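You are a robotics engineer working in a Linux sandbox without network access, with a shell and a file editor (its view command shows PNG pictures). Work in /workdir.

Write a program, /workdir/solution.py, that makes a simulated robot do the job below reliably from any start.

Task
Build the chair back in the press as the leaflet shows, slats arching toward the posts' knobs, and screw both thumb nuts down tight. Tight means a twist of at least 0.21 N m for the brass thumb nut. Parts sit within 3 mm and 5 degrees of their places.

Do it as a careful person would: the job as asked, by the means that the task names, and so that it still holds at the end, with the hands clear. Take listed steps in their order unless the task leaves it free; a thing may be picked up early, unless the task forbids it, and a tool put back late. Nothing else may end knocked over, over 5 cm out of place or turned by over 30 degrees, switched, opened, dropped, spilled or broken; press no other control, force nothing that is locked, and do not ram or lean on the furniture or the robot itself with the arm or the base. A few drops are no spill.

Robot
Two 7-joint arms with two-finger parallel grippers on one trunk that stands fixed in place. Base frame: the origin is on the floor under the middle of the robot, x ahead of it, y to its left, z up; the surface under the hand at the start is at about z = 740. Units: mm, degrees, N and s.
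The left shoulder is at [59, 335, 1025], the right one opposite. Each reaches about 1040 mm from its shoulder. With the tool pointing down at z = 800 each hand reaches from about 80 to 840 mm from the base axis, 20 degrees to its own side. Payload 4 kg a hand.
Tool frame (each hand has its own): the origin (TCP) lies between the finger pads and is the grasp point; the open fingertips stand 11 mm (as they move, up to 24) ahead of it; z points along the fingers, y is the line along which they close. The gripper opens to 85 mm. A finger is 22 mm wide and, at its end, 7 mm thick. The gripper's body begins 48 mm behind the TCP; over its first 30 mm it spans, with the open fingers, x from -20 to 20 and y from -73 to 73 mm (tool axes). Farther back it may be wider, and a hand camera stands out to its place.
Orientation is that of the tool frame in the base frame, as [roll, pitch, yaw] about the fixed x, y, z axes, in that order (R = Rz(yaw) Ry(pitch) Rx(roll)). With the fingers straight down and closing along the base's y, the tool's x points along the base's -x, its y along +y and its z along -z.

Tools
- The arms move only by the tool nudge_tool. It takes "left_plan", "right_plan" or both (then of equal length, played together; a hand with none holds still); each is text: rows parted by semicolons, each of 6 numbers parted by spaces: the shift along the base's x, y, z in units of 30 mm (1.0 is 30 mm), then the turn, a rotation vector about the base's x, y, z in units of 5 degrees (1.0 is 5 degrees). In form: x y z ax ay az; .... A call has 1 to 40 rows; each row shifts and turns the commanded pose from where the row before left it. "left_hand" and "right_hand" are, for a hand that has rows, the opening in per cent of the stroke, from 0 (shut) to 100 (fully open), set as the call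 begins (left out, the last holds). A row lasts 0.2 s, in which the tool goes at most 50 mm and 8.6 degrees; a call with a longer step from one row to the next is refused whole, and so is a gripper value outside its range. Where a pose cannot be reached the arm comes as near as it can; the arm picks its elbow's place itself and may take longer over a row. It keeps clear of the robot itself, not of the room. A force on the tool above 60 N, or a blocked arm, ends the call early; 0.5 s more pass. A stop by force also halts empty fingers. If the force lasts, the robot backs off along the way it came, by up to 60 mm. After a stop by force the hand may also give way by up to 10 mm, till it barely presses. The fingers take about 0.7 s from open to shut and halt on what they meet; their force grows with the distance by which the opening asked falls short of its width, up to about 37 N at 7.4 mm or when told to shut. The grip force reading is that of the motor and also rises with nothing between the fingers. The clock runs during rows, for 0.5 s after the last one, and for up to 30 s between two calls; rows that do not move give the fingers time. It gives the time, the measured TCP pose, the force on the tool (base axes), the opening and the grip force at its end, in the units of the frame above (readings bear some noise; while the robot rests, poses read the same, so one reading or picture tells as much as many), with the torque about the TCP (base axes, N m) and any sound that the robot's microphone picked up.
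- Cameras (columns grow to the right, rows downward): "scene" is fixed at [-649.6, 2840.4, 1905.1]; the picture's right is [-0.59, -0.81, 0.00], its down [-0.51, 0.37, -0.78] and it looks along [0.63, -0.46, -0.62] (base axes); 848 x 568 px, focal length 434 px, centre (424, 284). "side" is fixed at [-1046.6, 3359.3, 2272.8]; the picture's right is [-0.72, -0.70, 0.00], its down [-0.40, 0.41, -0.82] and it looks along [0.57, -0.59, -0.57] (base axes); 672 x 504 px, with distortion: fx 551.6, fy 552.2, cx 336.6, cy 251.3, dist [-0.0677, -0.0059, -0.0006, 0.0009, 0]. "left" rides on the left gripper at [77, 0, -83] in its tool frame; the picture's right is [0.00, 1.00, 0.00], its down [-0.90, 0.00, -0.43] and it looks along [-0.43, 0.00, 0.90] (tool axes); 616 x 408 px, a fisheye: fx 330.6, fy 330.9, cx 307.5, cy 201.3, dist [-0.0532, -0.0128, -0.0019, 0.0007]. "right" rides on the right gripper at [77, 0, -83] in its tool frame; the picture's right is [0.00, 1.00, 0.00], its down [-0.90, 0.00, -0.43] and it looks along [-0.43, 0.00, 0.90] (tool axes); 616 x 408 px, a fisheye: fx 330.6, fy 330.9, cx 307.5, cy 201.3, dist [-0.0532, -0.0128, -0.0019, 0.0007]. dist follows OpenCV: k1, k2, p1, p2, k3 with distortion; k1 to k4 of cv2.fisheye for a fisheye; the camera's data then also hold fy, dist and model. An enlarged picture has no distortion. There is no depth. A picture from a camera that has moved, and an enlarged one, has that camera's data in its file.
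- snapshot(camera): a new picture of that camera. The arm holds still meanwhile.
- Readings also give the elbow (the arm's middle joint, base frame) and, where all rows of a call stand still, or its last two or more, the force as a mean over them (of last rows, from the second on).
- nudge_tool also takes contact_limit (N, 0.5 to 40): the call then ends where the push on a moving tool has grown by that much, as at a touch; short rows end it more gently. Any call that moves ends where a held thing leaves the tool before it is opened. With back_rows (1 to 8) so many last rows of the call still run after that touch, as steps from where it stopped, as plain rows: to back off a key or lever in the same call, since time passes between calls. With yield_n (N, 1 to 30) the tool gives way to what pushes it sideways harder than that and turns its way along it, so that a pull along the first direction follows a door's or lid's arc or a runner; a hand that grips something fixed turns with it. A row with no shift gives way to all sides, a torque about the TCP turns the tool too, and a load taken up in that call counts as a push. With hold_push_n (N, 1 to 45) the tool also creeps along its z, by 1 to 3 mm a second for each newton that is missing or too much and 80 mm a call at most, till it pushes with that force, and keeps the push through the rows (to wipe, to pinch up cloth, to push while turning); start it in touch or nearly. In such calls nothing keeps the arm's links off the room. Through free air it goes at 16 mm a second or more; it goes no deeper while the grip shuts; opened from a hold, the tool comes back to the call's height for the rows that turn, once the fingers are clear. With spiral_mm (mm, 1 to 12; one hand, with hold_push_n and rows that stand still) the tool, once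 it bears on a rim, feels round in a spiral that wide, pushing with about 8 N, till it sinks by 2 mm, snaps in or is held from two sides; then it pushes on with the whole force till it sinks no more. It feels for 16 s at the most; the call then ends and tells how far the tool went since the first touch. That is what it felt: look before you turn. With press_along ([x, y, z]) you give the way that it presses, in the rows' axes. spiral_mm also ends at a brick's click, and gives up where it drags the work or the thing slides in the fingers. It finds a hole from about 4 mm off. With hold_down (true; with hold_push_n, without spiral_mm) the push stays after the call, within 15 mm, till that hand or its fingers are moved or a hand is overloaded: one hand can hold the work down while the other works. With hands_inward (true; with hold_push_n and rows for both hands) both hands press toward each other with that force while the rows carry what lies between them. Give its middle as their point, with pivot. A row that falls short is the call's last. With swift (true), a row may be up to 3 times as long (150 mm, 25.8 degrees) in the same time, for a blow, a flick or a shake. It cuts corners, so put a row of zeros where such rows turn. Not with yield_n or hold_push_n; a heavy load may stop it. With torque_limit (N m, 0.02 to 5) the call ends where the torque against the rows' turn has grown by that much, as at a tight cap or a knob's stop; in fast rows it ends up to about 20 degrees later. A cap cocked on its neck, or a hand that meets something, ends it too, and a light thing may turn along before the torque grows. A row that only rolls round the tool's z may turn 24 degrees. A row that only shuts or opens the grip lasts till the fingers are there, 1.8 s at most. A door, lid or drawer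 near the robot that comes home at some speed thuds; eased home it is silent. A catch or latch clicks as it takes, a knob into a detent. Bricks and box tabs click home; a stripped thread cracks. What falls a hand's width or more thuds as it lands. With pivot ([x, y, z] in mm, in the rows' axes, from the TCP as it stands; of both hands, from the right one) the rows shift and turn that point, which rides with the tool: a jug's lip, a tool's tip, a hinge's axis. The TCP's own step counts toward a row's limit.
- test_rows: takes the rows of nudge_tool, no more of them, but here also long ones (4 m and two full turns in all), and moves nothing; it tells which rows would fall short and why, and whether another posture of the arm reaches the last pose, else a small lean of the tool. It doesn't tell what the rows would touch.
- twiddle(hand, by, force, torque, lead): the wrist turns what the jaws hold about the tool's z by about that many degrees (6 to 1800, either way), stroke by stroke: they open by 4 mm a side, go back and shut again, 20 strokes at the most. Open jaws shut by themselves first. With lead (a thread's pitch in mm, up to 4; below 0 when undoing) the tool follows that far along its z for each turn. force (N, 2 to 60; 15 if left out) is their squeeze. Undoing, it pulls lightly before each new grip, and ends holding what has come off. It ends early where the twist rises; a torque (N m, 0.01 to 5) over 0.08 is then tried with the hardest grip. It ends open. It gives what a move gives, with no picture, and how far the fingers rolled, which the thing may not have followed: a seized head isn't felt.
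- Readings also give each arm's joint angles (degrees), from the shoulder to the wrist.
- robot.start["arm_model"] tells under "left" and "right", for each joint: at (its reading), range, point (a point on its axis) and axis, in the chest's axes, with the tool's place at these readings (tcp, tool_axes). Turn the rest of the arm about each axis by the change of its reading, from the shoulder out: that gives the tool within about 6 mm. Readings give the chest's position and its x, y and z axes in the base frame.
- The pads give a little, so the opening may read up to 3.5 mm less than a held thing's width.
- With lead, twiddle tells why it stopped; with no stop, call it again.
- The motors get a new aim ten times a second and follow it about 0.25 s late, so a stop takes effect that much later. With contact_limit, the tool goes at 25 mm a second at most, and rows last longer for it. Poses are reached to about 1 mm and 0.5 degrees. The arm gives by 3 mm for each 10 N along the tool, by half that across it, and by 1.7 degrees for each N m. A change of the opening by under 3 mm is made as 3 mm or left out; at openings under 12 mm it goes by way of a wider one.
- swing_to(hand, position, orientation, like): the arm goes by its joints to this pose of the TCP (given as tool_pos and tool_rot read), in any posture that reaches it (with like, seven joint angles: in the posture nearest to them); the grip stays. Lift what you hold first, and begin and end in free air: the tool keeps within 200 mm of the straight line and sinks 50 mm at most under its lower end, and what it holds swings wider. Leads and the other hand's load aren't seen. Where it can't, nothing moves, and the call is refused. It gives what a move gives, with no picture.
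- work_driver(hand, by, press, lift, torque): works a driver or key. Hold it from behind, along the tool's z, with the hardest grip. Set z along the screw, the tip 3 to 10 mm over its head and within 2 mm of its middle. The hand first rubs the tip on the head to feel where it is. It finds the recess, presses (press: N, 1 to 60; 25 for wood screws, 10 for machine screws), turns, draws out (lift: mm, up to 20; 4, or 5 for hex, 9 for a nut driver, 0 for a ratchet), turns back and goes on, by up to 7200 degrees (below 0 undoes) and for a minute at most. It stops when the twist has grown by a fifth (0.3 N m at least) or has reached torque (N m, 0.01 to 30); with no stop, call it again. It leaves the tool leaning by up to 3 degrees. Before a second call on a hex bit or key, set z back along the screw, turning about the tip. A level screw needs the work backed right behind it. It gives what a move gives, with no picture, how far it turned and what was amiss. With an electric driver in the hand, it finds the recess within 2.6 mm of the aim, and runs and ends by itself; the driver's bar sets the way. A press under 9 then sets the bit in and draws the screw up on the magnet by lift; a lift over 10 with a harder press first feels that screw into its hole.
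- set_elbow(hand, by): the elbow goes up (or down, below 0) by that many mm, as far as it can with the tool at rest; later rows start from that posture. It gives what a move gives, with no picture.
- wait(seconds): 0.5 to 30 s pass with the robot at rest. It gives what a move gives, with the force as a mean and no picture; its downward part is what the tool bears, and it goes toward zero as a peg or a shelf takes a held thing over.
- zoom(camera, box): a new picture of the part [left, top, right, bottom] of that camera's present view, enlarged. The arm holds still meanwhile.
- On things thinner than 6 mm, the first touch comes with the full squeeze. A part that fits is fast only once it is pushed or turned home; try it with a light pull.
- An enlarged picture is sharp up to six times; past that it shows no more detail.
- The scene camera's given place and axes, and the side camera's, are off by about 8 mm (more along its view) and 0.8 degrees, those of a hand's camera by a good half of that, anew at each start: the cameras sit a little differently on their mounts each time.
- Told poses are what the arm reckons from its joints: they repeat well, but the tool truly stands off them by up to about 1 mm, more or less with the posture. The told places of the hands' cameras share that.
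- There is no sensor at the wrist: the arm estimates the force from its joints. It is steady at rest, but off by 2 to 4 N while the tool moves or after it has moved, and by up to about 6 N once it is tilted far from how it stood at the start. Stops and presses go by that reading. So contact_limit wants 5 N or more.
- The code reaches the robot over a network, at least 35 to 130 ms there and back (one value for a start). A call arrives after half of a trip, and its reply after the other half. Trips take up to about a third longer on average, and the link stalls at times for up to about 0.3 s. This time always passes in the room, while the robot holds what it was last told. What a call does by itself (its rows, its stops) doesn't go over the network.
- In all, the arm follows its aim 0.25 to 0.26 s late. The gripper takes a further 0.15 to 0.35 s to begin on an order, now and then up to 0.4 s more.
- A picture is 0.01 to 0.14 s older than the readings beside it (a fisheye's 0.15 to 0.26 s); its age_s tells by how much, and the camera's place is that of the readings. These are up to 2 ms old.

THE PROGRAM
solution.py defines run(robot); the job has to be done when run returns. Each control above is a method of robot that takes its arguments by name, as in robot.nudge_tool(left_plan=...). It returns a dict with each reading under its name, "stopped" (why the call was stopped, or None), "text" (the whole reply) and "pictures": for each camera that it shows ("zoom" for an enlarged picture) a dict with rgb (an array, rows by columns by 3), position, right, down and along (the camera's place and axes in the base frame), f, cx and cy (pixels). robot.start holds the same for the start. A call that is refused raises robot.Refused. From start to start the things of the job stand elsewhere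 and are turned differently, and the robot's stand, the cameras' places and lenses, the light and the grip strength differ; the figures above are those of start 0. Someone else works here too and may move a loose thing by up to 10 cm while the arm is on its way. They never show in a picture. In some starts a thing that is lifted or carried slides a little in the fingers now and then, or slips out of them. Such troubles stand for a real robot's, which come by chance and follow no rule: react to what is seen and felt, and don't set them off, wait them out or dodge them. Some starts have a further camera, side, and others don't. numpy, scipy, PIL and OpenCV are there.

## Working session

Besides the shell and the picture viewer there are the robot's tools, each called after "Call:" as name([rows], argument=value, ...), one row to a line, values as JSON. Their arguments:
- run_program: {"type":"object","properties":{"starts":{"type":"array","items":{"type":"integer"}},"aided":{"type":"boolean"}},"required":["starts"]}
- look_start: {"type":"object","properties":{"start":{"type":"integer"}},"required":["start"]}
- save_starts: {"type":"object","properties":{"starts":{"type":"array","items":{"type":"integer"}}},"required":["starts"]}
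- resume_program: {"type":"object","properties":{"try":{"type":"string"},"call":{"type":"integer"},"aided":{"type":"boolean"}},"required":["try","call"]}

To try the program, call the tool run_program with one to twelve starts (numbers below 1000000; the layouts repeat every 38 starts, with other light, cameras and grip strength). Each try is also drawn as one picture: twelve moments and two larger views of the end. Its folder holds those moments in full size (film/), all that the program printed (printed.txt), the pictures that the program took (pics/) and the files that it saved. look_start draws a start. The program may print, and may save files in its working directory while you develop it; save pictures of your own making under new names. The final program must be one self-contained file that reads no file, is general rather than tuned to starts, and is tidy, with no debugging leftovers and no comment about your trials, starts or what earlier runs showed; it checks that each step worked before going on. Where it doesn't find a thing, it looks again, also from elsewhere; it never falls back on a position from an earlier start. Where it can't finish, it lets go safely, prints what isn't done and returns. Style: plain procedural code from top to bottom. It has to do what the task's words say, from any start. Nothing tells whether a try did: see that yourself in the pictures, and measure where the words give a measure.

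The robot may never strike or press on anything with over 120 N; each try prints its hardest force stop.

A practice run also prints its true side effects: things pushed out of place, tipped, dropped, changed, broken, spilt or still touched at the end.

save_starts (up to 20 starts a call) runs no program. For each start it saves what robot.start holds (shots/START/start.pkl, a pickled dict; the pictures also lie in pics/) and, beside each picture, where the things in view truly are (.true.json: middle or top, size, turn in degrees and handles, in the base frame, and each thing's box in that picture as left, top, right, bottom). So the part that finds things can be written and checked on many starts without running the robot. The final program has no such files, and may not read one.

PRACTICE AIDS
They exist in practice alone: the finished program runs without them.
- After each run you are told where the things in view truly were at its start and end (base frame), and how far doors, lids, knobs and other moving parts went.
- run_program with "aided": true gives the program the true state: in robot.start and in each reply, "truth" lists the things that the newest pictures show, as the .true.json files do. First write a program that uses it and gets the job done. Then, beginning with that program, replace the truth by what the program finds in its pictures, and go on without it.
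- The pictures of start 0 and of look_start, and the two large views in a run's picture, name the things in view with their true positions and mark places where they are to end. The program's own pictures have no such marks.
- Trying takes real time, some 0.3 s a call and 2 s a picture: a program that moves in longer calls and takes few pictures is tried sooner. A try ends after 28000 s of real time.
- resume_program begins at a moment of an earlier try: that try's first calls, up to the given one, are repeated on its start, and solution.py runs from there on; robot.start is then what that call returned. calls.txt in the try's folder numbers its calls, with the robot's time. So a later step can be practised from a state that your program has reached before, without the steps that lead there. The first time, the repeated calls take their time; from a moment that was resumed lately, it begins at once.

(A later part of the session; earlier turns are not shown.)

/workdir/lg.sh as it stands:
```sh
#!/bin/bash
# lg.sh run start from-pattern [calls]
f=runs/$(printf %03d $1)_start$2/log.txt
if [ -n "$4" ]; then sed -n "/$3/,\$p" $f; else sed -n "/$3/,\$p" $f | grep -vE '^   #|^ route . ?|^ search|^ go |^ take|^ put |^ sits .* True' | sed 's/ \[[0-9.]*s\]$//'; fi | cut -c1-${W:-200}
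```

```bash
cd /workdir && ./lg.sh 28 5 '=== saddle' | grep -v 'look_at .* True cost 0'; python3 fv.py 28:0:36 28:0:38 28:0:85 28:0:86
```

```text
=== saddle at call 345 clock 425 real 346 goal (701.9 90.2 934.0 y90.0 t0.0)
 choose_grasp saddle 0 right cost 4.6 w50/66/66 pick (462.0 -341.5 763.3 y-60.3 t60.0) place (701.9 82.7 945.3 y90.0 t60.0)
 choose_grasp saddle 1 right cost 4.9 w50/66/66 pick (542.9 -353.6 764.1 y-102.9 t50.0) place (701.9 84.1 946.1 y90.0 t50.0)
   REFUSED swing_to it found no way there; nothing moved {'position': [316.0, -273.0, 911.0], 'like': [101.0, 53.0, 82.0, 125.0, -11.0, 55.0, -49.0], 'orientation': [146.0, -30.0, -27.0]}
  fit94 still_there saddle 0 r sure 0.64 ev 53 moved [-0.2  1.2  0.   0.   0.   0.5] -> (465.5 -346.8 752.0 y-59.8 t0.0) true saddle d[-0.5  1.2  0. ] y120.0 t0
  fit95 bearings saddle 0 r sure 0.82 ev 30 moved [ 1.3 -1.8  0.   0.   0.  -0.1] -> (703.2 88.4 922.0 y-0.1 t0.0) 
  fit96 measure_hold saddle 0 r sure 0.71 ev 61 moved [-0.  -0.1 -2.1 -1.3 -0.1  0.1] -> (701.8 58.4 975.2 y90.2 t1.4) true saddle d[-0.2 -0.6 -0.8] y-90.0 t0
  fit97 measure_hold saddle 0 r sure 0.66 ev 52 moved [-0.1  0.  -0.5  0.1 -0.   0. ] -> (703.0 88.5 932.6 y90.0 t0.0) true saddle d[ 0.   0.5 -1.4] y-90.0 t1
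  fit98 put saddle 0 r sure 0.79 ev 59 moved [-0.3 -0.2 -0.8  0.5 -0.2 -0.1] -> (702.9 88.1 933.3 y89.9 t0.6) true saddle d[-0.1  0.1 -0.7] y-90.0 t0
=== saddle at call 372 clock 479 real 383 goal (702.1 -154.8 934.0 y90.0 t0.0)
 choose_grasp saddle 1 right cost 2.8 w28/44/44 pick (539.4 -359.1 778.8 y-12.9 t10.0) place (699.9 -154.8 960.8 y0.0 t10.0)
  fit99 still_there saddle 1 r sure 0.76 ev 54 moved [0.5 0.6 0.  0.  0.  0.1] -> (542.1 -358.9 752.0 y77.2 t0.0) true saddle d[0.1 1.1 0. ] y77.0 t0
  fit100 bearings saddle 1 r sure 0.67 ev 35 moved [ 1.   0.2  0.1  0.   0.  -0. ] -> (703.1 -154.6 922.1 y-0.0 t0.0) 
  fit101 measure_hold saddle 1 r sure 0.76 ev 65 moved [-0.3  0.5 -1.   0.   0.6  0. ] -> (702.1 -153.9 975.7 y-89.9 t0.5) true saddle d[ 0.1  1.1 -1.3] y90.0 t0
  fit102 measure_hold saddle 1 r sure 0.73 ev 60 moved [-0.1 -0.2  0.2 -0.1 -1.1 -0. ] -> (703.1 -154.9 933.2 y-89.9 t1.0) true saddle d[-0.9  1.1 -0.8] y90.0 t1
  fit103 put saddle 1 r sure 0.86 ev 62 moved [-0.1 -0.3 -0.8 -0.1 -0.9  0.1] -> (703.0 -154.9 933.3 y-89.9 t0.9) true saddle d[ 0.   1.1 -0.7] y90.0 t0
=== bar at call 393 clock 509 real 403 goal (702.0 -39.8 956.0 y90.0 t0.0)
 choose_grasp bar right cost 5.1 w30/46/46 pick (576.1 -49.1 765.6 y90.1 t50.0) place (702.0 -52.5 971.6 y90.0 t50.0)
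  fit104 still_there bar l sure 0.66 ev 61 moved [ 1.8 -1.   0.   0.   0.  -0.1] -> (577.9 -37.5 750.0 y-90.0 t0.0) true bar d[-1.1 -1.5  0. ] y-90.0 t0
  fit105 still_there bar rr sure 0.50 ev 87 moved [ 1.  0.  0.  0.  0. -0.] -> (578.8 -37.5 750.0 y-90.0 t0.0) true bar d[-0.2 -1.5  0. ] y-90.0 t0
  fit106 bearings bar rr sure 0.69 ev 15 moved [ 0.3  1.5  0.2  0.   0.  -0. ] -> (702.3 -38.3 946.2 y-0.0 t0.0) 
  fit107 bearings bar l sure 0.68 ev 140 moved [-0.3 -0.3 -0.2  0.   0.   0. ] -> (715.5 219.9 945.8 y0.0 t0.0) 
  fit108 measure_hold bar rrl sure 0.49 ev 66 moved [-0.   2.3  0.7  0.1  0.1  0.1] -> (734.2 -37.4 1029.4 y90.0 t0.2) true bar d[0.2 1.6 0.4] y-90.0 t0
  fit109 measure_hold bar rrl sure 0.49 ev 67 moved [-0.   2.4  0.6  0.2  0.1  0.1] -> (734.2 -37.3 1029.4 y90.0 t0.2) true bar d[0.2 1.7 0.4] y-90.0 t0
  fit110 measure_hold bar rrl sure 0.58 ev 87 moved [-0.4 -0.4  1.  -0.2  0.2 -0. ] -> (702.3 -37.6 957.5 y89.9 t0.1) true bar d[-0.7  1.4  1.5] y-90.0 t0
  fit111 put bar rrl sure 0.76 ev 104 moved [ 0.3  0.8  1.1  0.1  0.3 -0. ] -> (702.5 -37.5 957.3 y90.0 t0.3) true bar d[-0.5  1.5  1.3] y-90.0 t0
=== washer at call 431 clock 561 real 444 goal (701.8 200.2 967.5 y0.0 t0.0)
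 choose_grasp washer 0 right cost 5.9 w24/40/40 pick (654.5 -383.3 773.2 y2.0 t40.0) place (694.9 193.2 994.7 y45.0 t40.0)
 choose_grasp washer 1 right cost 6.7 w24/40/40 pick (674.9 -450.3 773.2 y2.0 t40.0) place (694.9 193.2 994.7 y45.0 t40.0)
  fit112 still_there rest r sure 0.61 ev 134 moved [ 0.1 -0.2  0.   0.   0.  -0. ] -> (674.6 -416.6 740.0 y-73.0 t0.0) true rest d[-0.4  0.4 -7. ] y-73.0 t0
  fit113 still_there washer 0 r sure 0.81 ev 50 moved [ 0.   0.   0.   0.   0.  -0.1] -> (664.4 -383.2 756.5 y-73.1 t0.0) true washer d[-0.6  0.8  0.5] y-73.0 t0
  fit114 bearings washer 0 r sure 0.73 ev 12 moved [0.4 0.1 0.  0.  0.  0. ] -> (702.2 200.3 976.5 y0.0 t0.0) 
  fit115 measure_hold washer 0 r sure 0.58 ev 40 moved [-0.4 -0.   0.3  0.  -0.   0. ] -> (678.7 177.4 1021.2 y44.8 t0.2) true washer d[-1.3  0.4  0.2] y-30.0 t1
  fit116 measure_hold washer 0 r sure 0.57 ev 34 moved [ 0.1 -0.1  0.3  0.1 -0.2 -0. ] -> (702.5 200.5 976.7 y44.8 t0.3) true washer d[-0.5  0.5  0.7] y-30.0 t1
  fit117 put washer 0 r sure 0.74 ev 41 moved [-0.   0.3  0.3  0.4 -0.5 -0.1] -> (702.2 200.6 967.8 y45.0 t0.7) true washer d[-0.8  0.6  0.8] y-21.0 t0
=== washer at call 451 clock 594 real 468 goal (702.2 -279.8 967.5 y0.0 t0.0)
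 choose_grasp washer 1 right cost 1.1 w24/40/40 pick (680.0 -449.0 775.1 y-13.0 t20.0) place (697.3 -279.8 996.6 y0.0 t20.0)
  fit118 still_there rest r sure 0.61 ev 81 moved [ 0.6  0.   0.   0.   0.  -0.1] -> (675.2 -416.6 740.0 y-73.1 t0.0) true rest d[ 0.2  0.4 -7. ] y-73.0 t0
  fit119 still_there washer 1 r sure 0.88 ev 47 moved [-0.1  0.1  0.   0.   0.  -0. ] -> (685.3 -450.0 756.5 y-73.1 t0.0) true washer d[0.3 1.  0.5] y-73.0 t0
  fit120 bearings washer 1 r sure 0.72 ev 10 moved [0.3 0.9 0.  0.  0.  0. ] -> (702.5 -278.9 976.5 y0.0 t0.0) 
  fit121 measure_hold washer 1 r sure 0.58 ev 42 moved [0.1 0.5 0.1 0.1 0.1 0. ] -> (702.2 -311.7 1021.1 y-0.0 t0.2) true washer d[0.2 1.3 0.1] y-61.0 t1
  fit122 measure_hold washer 1 r sure 0.55 ev 32 moved [ 0.1 -0.1  0.  -0.  -0.6 -0. ] -> (702.9 -279.3 976.0 y-0.0 t0.5) true washer d[-0.1  0.7  1. ] y-61.0 t1
  fit123 measure_hold washer 1 r sure 0.57 ev 35 moved [-0.7 -0.1 -2.3 -0.   3.6 -0. ] -> (702.1 -279.4 973.7 y-0.0 t3.8) true washer d[-0.9  0.6 -1.3] y-61.0 t1
 sits washer 1 False [-0.4 -0.4 -4.3 -0.1  3.8 -0.1]
  fit124 bearings washer 1 r sure 0.79 ev 12 moved [-0.   0.6  0.   0.   0.  -0. ] -> (702.2 -279.2 976.5 y-0.0 t0.0) 
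  fit125 measure_hold washer 1 r sure 0.57 ev 39 moved [ 0.5 -0.2  1.8 -0.  -2.4 -0. ] -> (734.7 -280.1 1022.7 y0.0 t2.4) true washer d[-0.3  0.9 -0.3] y-61.0 t4
  fit126 measure_hold washer 1 r sure 0.55 ev 32 moved [-0.2 -0.1 -0.9 -0.   1.1  0. ] -> (701.9 -279.7 974.7 y-0.1 t1.1) true washer d[-0.1  0.3 -1.3] y-61.0 t2
 sits washer 1 False [-0.2 -0.5 -3.4  0.2  1.1 -0.2]
  fit127 bearings washer 1 r sure 0.79 ev 12 moved [ 0.1  0.8  0.   0.   0.  -0. ] -> (702.3 -279.0 976.5 y-0.0 t0.0) 
  fit128 measure_hold washer 1 r sure 0.57 ev 38 moved [ 0.   0.2  1.2  0.  -1.2  0. ] -> (734.9 -279.6 1021.5 y-0.1 t1.4) true washer d[-0.1  0.4  0.5] y-61.0 t3
  fit129 measure_hold washer 1 r sure 0.56 ev 33 moved [-0.1 -0.  -1.  -0.   0.8  0. ] -> (702.6 -279.3 973.8 y-0.0 t0.7) true washer d[-0.4  0.7 -1.2] y-61.0 t2
 sits washer 1 False [ 0.3 -0.2 -4.2  0.2  0.7 -0.1]
  fit130 bearings washer 1 r sure 0.79 ev 12 moved [ 0.1  0.5  0.   0.   0.  -0. ] -> (702.3 -279.3 976.5 y-0.0 t0.0) 
  fit131 measure_hold washer 1 r sure 0.57 ev 39 moved [ 0.2 -0.2  1.1 -0.  -1.3 -0. ] -> (734.6 -280.3 1021.5 y-0.0 t1.2) true washer d[-0.4  0.7  0.5] y-61.0 t2
  fit132 measure_hold washer 1 r sure 0.56 ev 33 moved [ 0.   0.2 -1.   0.   1.   0. ] -> (702.3 -279.3 974.2 y-0.0 t0.9) true washer d[-0.7  0.7 -0.8] y-61.0 t1
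 sits washer 1 False [ 0.  -0.1 -3.8  0.2  0.9 -0.1]
  !! put raised Trouble('the washer would not go into its place')
 put_back 
  !! search raised Trouble('DEV no outline')
  !! search raised Trouble('DEV no outline')
  !! search raised Trouble('DEV no outline')
  !! search raised Trouble('DEV no outline')
=== end clock 666 real 521
```

View /workdir/v/a.png

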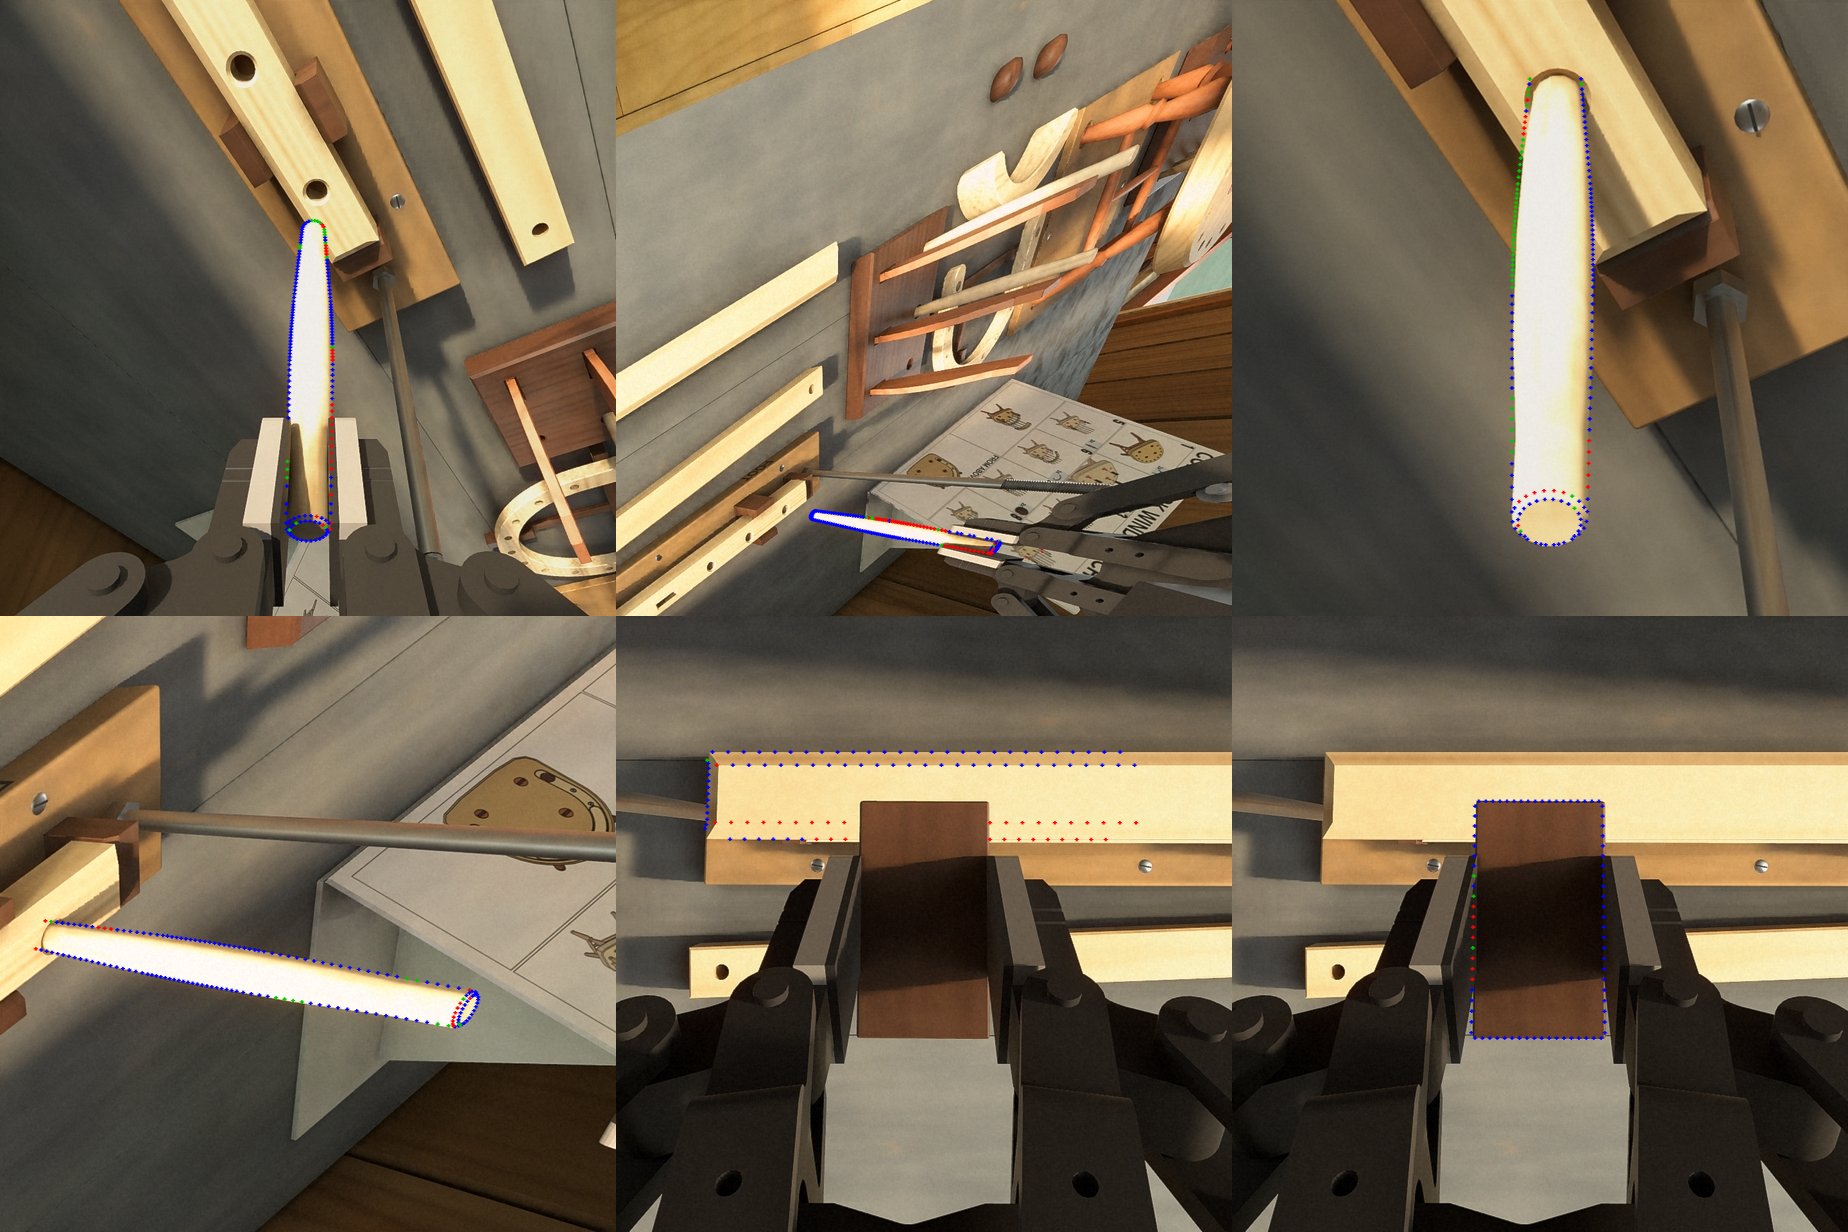

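```bash
cd /workdir && ls && wc -l src/*.py && cat src/a_geom.py src/b_arm.py
```

```text
cal1.py
col.py
col2.py
det1.py
devlib.py
devtruth.py
dimfit.py
dv.py
e1.py
e2.py
e3.py
e4.py
e5.py
e6.py
e7.py
e8.py
exp.py
exp2.py
exp3.py
fing.py
fing2.py
fing3.py
fv.py
geo1.py
geo2.py
geo3.py
ik1.py
lg.sh
mk.py
mm.py
mont.py
pics
rf.py
runs
s1.py
shots
solution.py
src
start0
t1.py
t2.py
t3.py
t4.py
t5.py
tmp1.py
v
vis.py
  134 src/a_geom.py
  335 src/b_arm.py
  167 src/c_fit.py
   86 src/d_look.py
  106 src/e_parts.py
   82 src/f_find.py
  132 src/g_plan.py
  176 src/h_survey.py
  230 src/i_carry.py
  108 src/j_screw.py
   36 src/k_run.py
   75 src/z_log.py
 1667 total
import itertools

import cv2
import numpy as np
from scipy.ndimage import gaussian_filter1d
from scipy.spatial import ConvexHull
from scipy.spatial.distance import cdist
from scipy.spatial.transform import Rotation

# ---------------------------------------------------------------- poses (4x4, mm and degrees)

UP = np.array([0.0, 0.0, 1.0])


def frame(at=(0, 0, 0), turn=(0, 0, 0)):
    pose = np.eye(4)
    pose[:3, :3] = Rotation.from_rotvec(np.radians(turn)).as_matrix()
    pose[:3, 3] = at
    return pose


def shift(x=0.0, y=0.0, z=0.0):
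    return frame((x, y, z))


def turn(x=0.0, y=0.0, z=0.0):
    return frame(turn=(x, y, z))


def inv(pose):
    return np.linalg.inv(pose)


def apply(pose, points):
    return np.asarray(points, float) @ pose[:3, :3].T + pose[:3, 3]


def nudged(pose, step):
    """The pose shifted by step[:3] and turned about its origin by step[3:], both in base axes."""
    out = turn(*step[3:]) @ pose
    out[:3, 3] = pose[:3, 3] + step[:3]
    return out


def gap(start, end):
    """The step that takes one pose to another."""
    spin = Rotation.from_matrix(end[:3, :3] @ start[:3, :3].T).as_rotvec(degrees=True)
    return np.r_[end[:3, 3] - start[:3, 3], spin]


def size(vector):
    return float(np.linalg.norm(vector))


def unit(vectors):
    vectors = np.asarray(vectors, float)
    return vectors / np.maximum(np.linalg.norm(vectors, axis=-1, keepdims=True), 1e-9)


def yaw_of(pose):
    return float(np.degrees(np.arctan2(pose[1, 0], pose[0, 0])))


def tilt_of(pose):
    return float(np.degrees(np.arccos(np.clip(pose[2, 2], -1, 1))))


def aim(at, heading, pitch):
    """A tool pose whose fingers point `pitch` off straight down toward `heading`, camera on top."""
    return frame(at) @ turn(z=heading) @ turn(y=-pitch) @ turn(x=180)


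# ---------------------------------------------------------------- shapes of the parts


def box(x0, x1, y0, y1, z0, z1):
    return np.array(list(itertools.product((x0, x1), (y0, y1), (z0, z1))), float)


def ring(radius, z, x=0.0, y=0.0, sides=24):
    angle = np.arange(sides) * 2 * np.pi / sides
    return np.c_[x + radius * np.cos(angle), y + radius * np.sin(angle), np.full(sides, z)]


def lathe(profile, x=0.0, y=0.0, sides=24):
    return np.vstack([ring(radius, z, x, y, sides) for radius, z in profile])


def rectangle(half_x, half_y, z, x=0.0, y=0.0):
    return np.array([[x + a * half_x, y + b * half_y, z] for a, b in ((1, 1), (-1, 1), (-1, -1), (1, -1))])


def shape(solids, marks=(), spacing=2.0):
    """A part made of convex solids (point sets) and marks (closed lines, seen where they run counterclockwise).

    Its edges are kept as sample points, each with the edge's direction and the normals of the two
    faces that meet there."""
    planes, edges = [], []
    for points in solids:
        hull = ConvexHull(points)
        planes.append(np.unique(hull.equations.round(6), axis=0))
        for face, (corners, neighbours) in enumerate(zip(hull.simplices, hull.neighbors)):
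            for k, other in enumerate(neighbours):
                one, two = hull.equations[face, :3], hull.equations[other, :3]
                if other > face and one @ two < 0.99995:
                    edges.append((points[corners[k - 1]], points[corners[k - 2]], one, two, one @ two < 0.88))
    for line in marks:
        normal = unit(np.cross(line[1] - line[0], line[2] - line[1]))
        edges += [(a, b, normal, normal, True) for a, b in zip(line, np.roll(line, 1, axis=0))]
    rows = []
    for a, b, one, two, sharp in edges:
        length = size(b - a)
        count = int(np.clip(round(length / spacing), 1, 12 + length / spacing / 3))
        rows += [np.r_[a + (b - a) * (k + 0.5) / count, (b - a) / length, one, two, sharp] for k in range(count)]
    rows = np.array(rows)

    def solid_at(points):
        return np.any([(points @ each[:, :3].T + each[:, 3]).max(axis=1) < 0 for each in planes], axis=0)

    points, one, two = rows[:, :3], 0.3 * rows[:, 6:9], 0.3 * rows[:, 9:12]
    if len(solids) > 1:
        seam = (solid_at(points + one - two) | solid_at(points - one + two)) & ~solid_at(points + one + two)
        rows = rows[~(seam & (np.abs((one * two).sum(axis=1)) < 0.04))]
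    return {"solids": solids, "planes": planes, "points": rows[:, :3], "along": rows[:, 3:6],
            "one": rows[:, 6:9], "two": rows[:, 9:12], "sharp": rows[:, 12] > 0}


def joined(things, radius=np.inf):
    """Several parts (shape, pose) as one, with only those edges that lie within a radius of its origin."""
    out = {key: np.vstack([part[key] @ pose[:3, :3].T for part, pose in things]) for key in ("along", "one", "two")}
    out["points"] = np.vstack([apply(pose, part["points"]) for part, pose in things])
    out["sharp"] = np.hstack([part["sharp"] for part, _ in things])
    out = {key: rows[np.linalg.norm(out["points"], axis=1) < radius] for key, rows in out.items()}
    return dict(out, planes=[planes @ inv(pose) for part, pose in things for planes in part["planes"]])
# ---------------------------------------------------------------- the robot and its arms

HANDS = ("right", "left")
OTHER = {"left": "right", "right": "left"}
SIDE = {"left": 1, "right": -1}
UPPER_ARM, FOREARM, WRIST = 420.8, 314.4, 309.5
NOW = {}      # the robot and its latest readings
AIM = {}      # the pose that each tool was last told to take
NOTHING = np.zeros((0, 4))
LOAD = {"left": NOTHING, "right": NOTHING}      # balls round what a hand holds, in its frame
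CHANCE = np.random.default_rng(0)


class Trouble(Exception):
    """A step did not work out."""


class Lost(Trouble):
    """A thing is not where it should be; the first argument tells where that is."""


def call(control, **arguments):
    reply = getattr(NOW["robot"], control)(**arguments)
    NOW.update(reply)
    return reply


def tool(hand):
    pose = shift(*NOW[hand + "_tool_pos"])
    pose[:3, :3] = Rotation.from_euler("xyz", NOW[hand + "_tool_rot"], degrees=True).as_matrix()
    return pose


def joints(hand):
    return np.array(NOW[hand + "_joint angles"], float)


def opening(hand):
    return NOW[hand + "_gripper_width"]


def chain(hand, angles):
    """For each posture, a point on each joint's axis, the axes, and the tool's pose."""
    model, angles = NOW["arm_model"][hand], np.atleast_2d(angles)
    spin = np.tile(np.array(NOW["chest axes"], float).T, (len(angles), 1, 1))
    place = np.tile(np.array(NOW["chest position"], float), (len(angles), 1))
    points, axes = np.zeros((2, len(angles), 7, 3))
    for k, (point, axis) in enumerate(zip(np.array(model["point"]), unit(model["axis"]))):
        points[:, k], axes[:, k] = spin @ point + place, spin @ axis
        spin = spin @ Rotation.from_rotvec(np.radians(angles[:, k:k + 1] - model["at"][k]) * axis).as_matrix()
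        place = points[:, k] - spin @ point
    poses = np.tile(np.eye(4), (len(angles), 1, 1))
    poses[:, :3, :3] = spin @ Rotation.from_matrix(np.array(model["tool_axes"]).T).as_matrix()
    poses[:, :3, 3] = spin @ np.array(model["tcp"]) + place
    return points, axes, poses


def jacobian(points, axes, poses):
    """Tool speeds for each joint's speed: shifts in units of 300 mm, turns in radians."""
    return np.concatenate([np.cross(axes, poses[:, None, :3, 3] - points) / 300, axes], axis=2).transpose(0, 2, 1)


def settle(hand, angles, pose, rounds=3):
    """Bring the tool from nearby postures to the pose by the least change; also tells which got there."""
    for _ in range(rounds):
        points, axes, poses = chain(hand, angles)
        error = np.c_[(pose[:3, 3] - poses[:, :3, 3]) / 300,
                      Rotation.from_matrix(pose[:3, :3] @ poses[:, :3, :3].transpose(0, 2, 1)).as_rotvec()]
        speeds = jacobian(points, axes, poses)
        back = speeds.transpose(0, 2, 1)
        angles = angles + np.degrees(back @ np.linalg.solve(speeds @ back + 1e-5 * np.eye(6), error[..., None]))[..., 0]
    return angles, np.linalg.norm(error, axis=1) < 0.004


def stretch(hand, poses):
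    """How far the wrist would be from the shoulder."""
    shoulder = chain(hand, np.zeros(7))[0][0, 1]
    return np.linalg.norm(poses[..., :3, 3] - WRIST * poses[..., :3, 2] - shoulder, axis=-1)


def postures(hand, pose):
    """Postures all round the elbow's circle that put the tool at the pose."""
    points, axes, rest = chain(hand, np.zeros(7))
    shoulder, wrist = points[0, 1], pose[:3, 3] - WRIST * pose[:3, 2]
    span, line = size(wrist - shoulder), unit(wrist - shoulder)
    if not 250 < span < UPPER_ARM + FOREARM - 3:
        return np.zeros((0, 7))
    along = (UPPER_ARM ** 2 - FOREARM ** 2 + span ** 2) / (2 * span)
    aside = unit(np.cross(line, UP))
    swivel = np.radians(np.arange(-96, 97, 12))[:, None]
    elbow = along * line + np.sqrt(UPPER_ARM ** 2 - along ** 2) * (
        np.cos(swivel) * np.cross(aside, line) + np.sin(swivel) * aside)
    upper, fore = unit(elbow), unit(wrist - shoulder - elbow)
    hinge = unit(np.cross(upper, fore))
    first = Rotation.from_matrix(np.stack([np.cross(hinge, upper), hinge, upper], axis=2))
    second = Rotation.from_matrix(np.stack([np.cross(hinge, fore), hinge, fore], axis=2))
    last = second.inv() * Rotation.from_matrix(pose[:3, :3] @ rest[0, :3, :3].T)
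    bend = np.degrees(np.arccos((upper * fore).sum(axis=1)))
    ways = [[angles, angles * (1, -1, 1) + (180, 0, 180)]
            for angles in (part.as_euler("ZYZ", degrees=True) for part in (first, last))]
    angles = np.vstack([np.c_[a, bend, b] for a in ways[0] for b in ways[1]])
    angles, there = settle(hand, (angles * np.round(axes[0].sum(axis=1)) + 180) % 360 - 180, pose, 5)
    return angles[there & (slack(hand, angles) > 0)]


def limits(hand):
    """The ranges that the joints are kept in; the wrist is never bent backward."""
    low, high = np.array(NOW["arm_model"][hand]["range"]).T
    return np.maximum(low + 6, (-130, -60, -130, 0, -130, 2, -180)), np.minimum(high - 6, (130, 120, 130, 180, 130, 120, 180))


def slack(hand, angles):
    """How many degrees the nearest joint is from where it should stop."""
    low, high = limits(hand)
    return np.minimum(angles - low, high - angles).min(axis=-1)


def strain(hand, angles):
    """A cost that grows near the joints' stops and where the arm is nimble in too few ways."""
    nimble = np.linalg.svd(jacobian(*chain(hand, angles)), compute_uv=False)[:, -1]
    return (np.maximum(0, 1 - slack(hand, angles) / 20) ** 2 * 3 + np.maximum(0, 1 - nimble / 0.3) ** 2 * 5)


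def between(start, end, length, angle):
    """Poses from after the start to the end, no farther apart than the length and the angle."""
    step = gap(start, end)
    count = int(max(1, np.ceil(size(step[:3]) / length), np.ceil(size(step[3:]) / angle)))
    return [nudged(start, step * (k + 1) / count) for k in range(count)]


# ---------------------------------------------------------------- keeping clear of things


def fingertip(width):
    """How far the fingertips stand ahead of the grasp point."""
    return np.sqrt(57.5 ** 2 - (width / 2 - 5.7) ** 2) - 33.0


def hand_balls(width):
    """Balls (x, y, z, radius) that cover the gripper and the wrist, in the tool's frame."""
    tip, half = fingertip(width), width / 2
    finger = [(x, half + 4, tip - z, 4) for x in (-7.5, 0, 7.5) for z in (3.5, 11, 19)]
    finger += [(x, half + out, tip - z, r) for x in (-5, 5) for out, z, r in ((7, 29, 7), (13, 42, 12), (22, 52, 13))]
    finger += [(0, 30 + half / 2, -58, 17), (0, 50 + half / 5, -75, 17), (0, 18, -68, 22)]
    finger += [(-42, 10, -92, 18), (-42, 10, -110, 18), (55, 22, -152, 30)]
    body = [(0, 0, -110, 44), (80, 0, -98, 27)]
    body += [(0, 0, z, 52) for z in (-170, -215, -260)]
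    return np.array(finger + [(x, -y, z, r) for x, y, z, r in finger] + body)


def carried(poses, balls):
    return np.einsum("nij,kj->nki", poses[:, :3, :3], balls[:, :3]) + poses[:, None, :3, 3]


def arm_balls(hand, angles, width, load):
    """The centres, for each posture, and the radii of balls that cover an arm with its load."""
    points, _, poses = chain(hand, angles)
    share = np.linspace(0, 1, 7)[None, 1:, None]
    links = [points[:, a, None] + share * (points[:, b, None] - points[:, a, None]) for a, b in ((1, 3), (3, 5))]
    balls = np.vstack([hand_balls(width), load])
    radii = np.r_[62, 62, 62, 62, 66, 82, 62, 58, 58, 58, 58, 66, balls[:, 3]]
    return np.concatenate(links + [carried(poses, balls)], axis=1), radii


def room_for(centres, radii, blocks):
    """For each set of balls, the least distance to any of the blocks (pose, half sizes)."""
    least = np.full(len(centres), 60.0)
    low, high = centres.min(axis=0) - radii[:, None] - 60, centres.max(axis=0) + radii[:, None] + 60
    for pose, half in blocks:
        extent = np.abs(pose[:3, :3]) @ half
        near = ((high > pose[:3, 3] - extent) & (low < pose[:3, 3] + extent)).all(axis=1)
        if near.any():
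            out = np.abs((centres[:, near] - pose[:3, 3]) @ pose[:3, :3]) - half
            distance = np.linalg.norm(np.maximum(out, 0), axis=2) + np.minimum(out.max(axis=2), 0)
            least = np.minimum(least, (distance - radii[near]).min(axis=1))
    return least


def apart(hand, angles, width, load, others):
    """For each posture, the least distance to the other arm in any of its postures."""
    centres, radii = arm_balls(hand, angles, width, load)
    big = (radii > 16) | (np.arange(len(radii)) >= len(radii) - len(load))
    least = np.full(len(centres), 200.0)
    for posture in others:
        theirs, their_radii = arm_balls(OTHER[hand], posture, opening(OTHER[hand]), LOAD[OTHER[hand]])
        distance = (cdist(centres[:, big].reshape(-1, 3), theirs[0]) - their_radii).min(axis=1)
        least = np.minimum(least, (distance.reshape(len(centres), -1) - radii[big]).min(axis=1) - 55)
    return least


def room(hand, angles, width, load, blocks, others=None):
    """For each posture, the least distance to the blocks, to the arm's own upper part and to the other arm.

    The other arm is taken as it stands, unless postures are given for it."""
    centres, radii = arm_balls(hand, angles, width, load)
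    big = np.flatnonzero((radii > 16) | (np.arange(len(radii)) >= len(radii) - len(load)))[10:]
    own = np.linalg.norm(centres[:, big, None] - centres[:, None, :4], axis=3) - radii[big, None]
    return np.min([room_for(centres, radii, blocks), own.min(axis=(1, 2)) - 55,
                   apart(hand, angles, width, load, [joints(OTHER[hand])] if others is None else others)], axis=0)


def tracks_along(hand, angles, path, width, blocks):
    """For those postures from which the tool can follow the path: how the joints would go, and the strain."""
    tracks, cost = angles[:, None], np.zeros(len(angles))
    for pose in [path[0]] + [pose for a, b in zip(path, path[1:]) for pose in between(a, b, 35, 8)]:
        if len(tracks):
            angles, there = settle(hand, tracks[:, -1], pose)
            keep = there & (slack(hand, angles) > 0) & (room(hand, angles, width, NOTHING, blocks, []) > 0)
            cost = np.maximum(cost, strain(hand, angles))[keep]
            tracks = np.concatenate([tracks, angles[:, None]], axis=1)[keep]
    return tracks, cost


def can_follow(hand, path, width, blocks):
    return len(tracks_along(hand, joints(hand)[None], [tool(hand)] + path, width, blocks)[0]) > 0


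def best_track(hand, path, width, blocks):
    """The cost of the best way for the joints to take the tool along a path, and their postures on it."""
    tracks, cost = tracks_along(hand, postures(hand, path[0]), path, width, blocks)
    if not len(tracks):
        return np.inf, None
    first = tracks[:, 0]
    centres, radii = arm_balls(hand, first, width, NOTHING)
    cost = cost + np.maximum(0, 1 - room_for(centres[:, :12], radii[:12], blocks) / 60) ** 2 * 2
    cost = cost + np.abs(first - joints(hand)).max(axis=1) / 120 + ((first[:, 0::2] / 130) ** 2).sum(axis=1) / 2
    return cost.min(), tracks[np.argmin(cost)]


def effort(start, end):
    """How long and how wide a swing between postures is."""
    change = np.abs(np.asarray(end) - start)
    return change.max(axis=-1) + 0.4 * change[..., :4].sum(axis=-1)


def route(hand, goal, blocks, straight):
    """Postures through which the arm can swing to the goal without touching anything, or None."""
    start, width = joints(hand), opening(hand)
    ends = np.array([start, goal])
    tight = room(hand, ends, width, LOAD[hand], blocks) - 2

    def free(legs):
        counts = [int(np.abs(b - a).max() / 1.6) + 2 for a, b in legs]
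        angles = np.vstack([np.linspace(a, b, count) for (a, b), count in zip(legs, counts)])
        wanted = (tight + 1.5 * np.abs(angles[:, None] - ends).max(axis=2)).min(axis=1)
        spare = room(hand, angles, width, LOAD[hand], blocks) - np.minimum(22, wanted)
        return np.array([part.min() >= 0 for part in np.split(spare, np.cumsum(counts)[:-1])])

    if straight and free([(start, goal)])[0]:
        return [goal]
    line = np.linspace(start, goal, 7)
    raised = [settle(hand, angles[None], shift(x=-back, z=up) @ pose, 5)[0][0]
              for angles, pose in zip(line, chain(hand, line)[2]) for up, back in ((70, 0), (140, 40), (220, 100), (60, 120))]
    for spread in (4, 12, 25, 45):
        stops = np.vstack([raised] * 4 + [line] * 10)
        stops = stops + CHANCE.normal(0, spread, stops.shape) * (np.arange(len(stops)) >= straight * len(raised))[:, None]
        stops = stops[(slack(hand, stops) > 0) & (chain(hand, stops)[2][:, 2, 2] < -0.2)]
        stops = stops[room(hand, stops, width, LOAD[hand], blocks) > 22]
        stops = stops[np.argsort(effort(start, stops) + effort(stops, goal))][:50]
        if not len(stops):
            continue
        out, back = free([(start, stop) for stop in stops]), free([(stop, goal) for stop in stops])
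        ways = [[stop] for stop in stops[out & back][:1]]
        pairs = list(itertools.product(stops[out][:7], stops[back][:7]))
        ways += [list(pair) for pair, good in zip(pairs, free(pairs) if pairs else ()) if good]
        if ways:
            return min(ways, key=lambda way: sum(effort([start] + way, way + [goal]) + 20)) + [goal]
    return None


# ---------------------------------------------------------------- moving


def swing(hand, goal):
    """Go by the joints, in pieces short enough for the tool to keep near a straight line; tells if it went."""
    start = joints(hand)
    track = chain(hand, np.linspace(start, goal, 21))[2]
    places = track[:, :3, 3]
    if (np.linalg.norm(places - np.linspace(places[0], places[-1], 21), axis=1).max() > 150
            or places[:, 2].min() < places[[0, -1], 2].min() - 35):
        return swing(hand, (start + goal) / 2) and swing(hand, goal)
    try:
        call("swing_to", hand=hand, position=places[-1].tolist(), like=goal.tolist(),
             orientation=Rotation.from_matrix(track[-1, :3, :3]).as_euler("xyz", degrees=True).tolist())
    except NOW["robot"].Refused:
        return False
    AIM[hand] = tool(hand) if NOW["stopped"] else track[-1]
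    if NOW["stopped"]:
        raise Trouble(NOW["stopped"])
    return True


def travel(hand, goal, blocks):
    """Swing to a posture; tells whether a way there was found."""
    for attempt in range(5):
        if np.abs(goal - joints(hand)).max() < 0.5:
            return True
        stops = route(hand, goal, blocks, attempt == 0)
        if stops is None:
            break
        if all(swing(hand, stop) for stop in stops):
            return not move(hand, [], rest=1)
    return False


def move(hand, poses, speed=150, width=None, rest=0, **options):
    """Take the tool along straight lines through the poses; tells whether it was stopped on the way."""
    steps = [AIM[hand]]
    for pose in poses:
        steps += between(steps[-1], pose, speed * 0.2, 8.5)
    steps += steps[-1:] * rest
    if width is not None:
        options[hand + "_hand"] = float(np.clip(width / 0.85, 0, 100))
    for first in range(0, len(steps) - 1, 40):
        piece = steps[first:first + 41]
        rows = [gap(a, b) / (30, 30, 30, 5, 5, 5) for a, b in zip(piece, piece[1:])]
        call("nudge_tool", **{hand + "_plan": ";".join(" ".join(f"{v:.5f}" for v in row) for row in rows)}, **options)
        AIM[hand] = piece[-1]
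        if NOW["stopped"]:
            AIM[hand] = tool(hand)
            return True
    return False


def grip(hand, width):
    move(hand, [], width=width, rest=1)


def move_exactly(hand, pose, span):
    """Take the tool to a pose, and make up for what it falls short by at the far end of a span."""
    move(hand, [pose], 80, rest=1)
    for _ in range(2):
        short = gap(tool(hand), pose)
        if size(short[:3]) + np.radians(size(short[3:])) * span > 0.7:
            move(hand, [nudged(AIM[hand], 0.8 * short)], rest=1)
```

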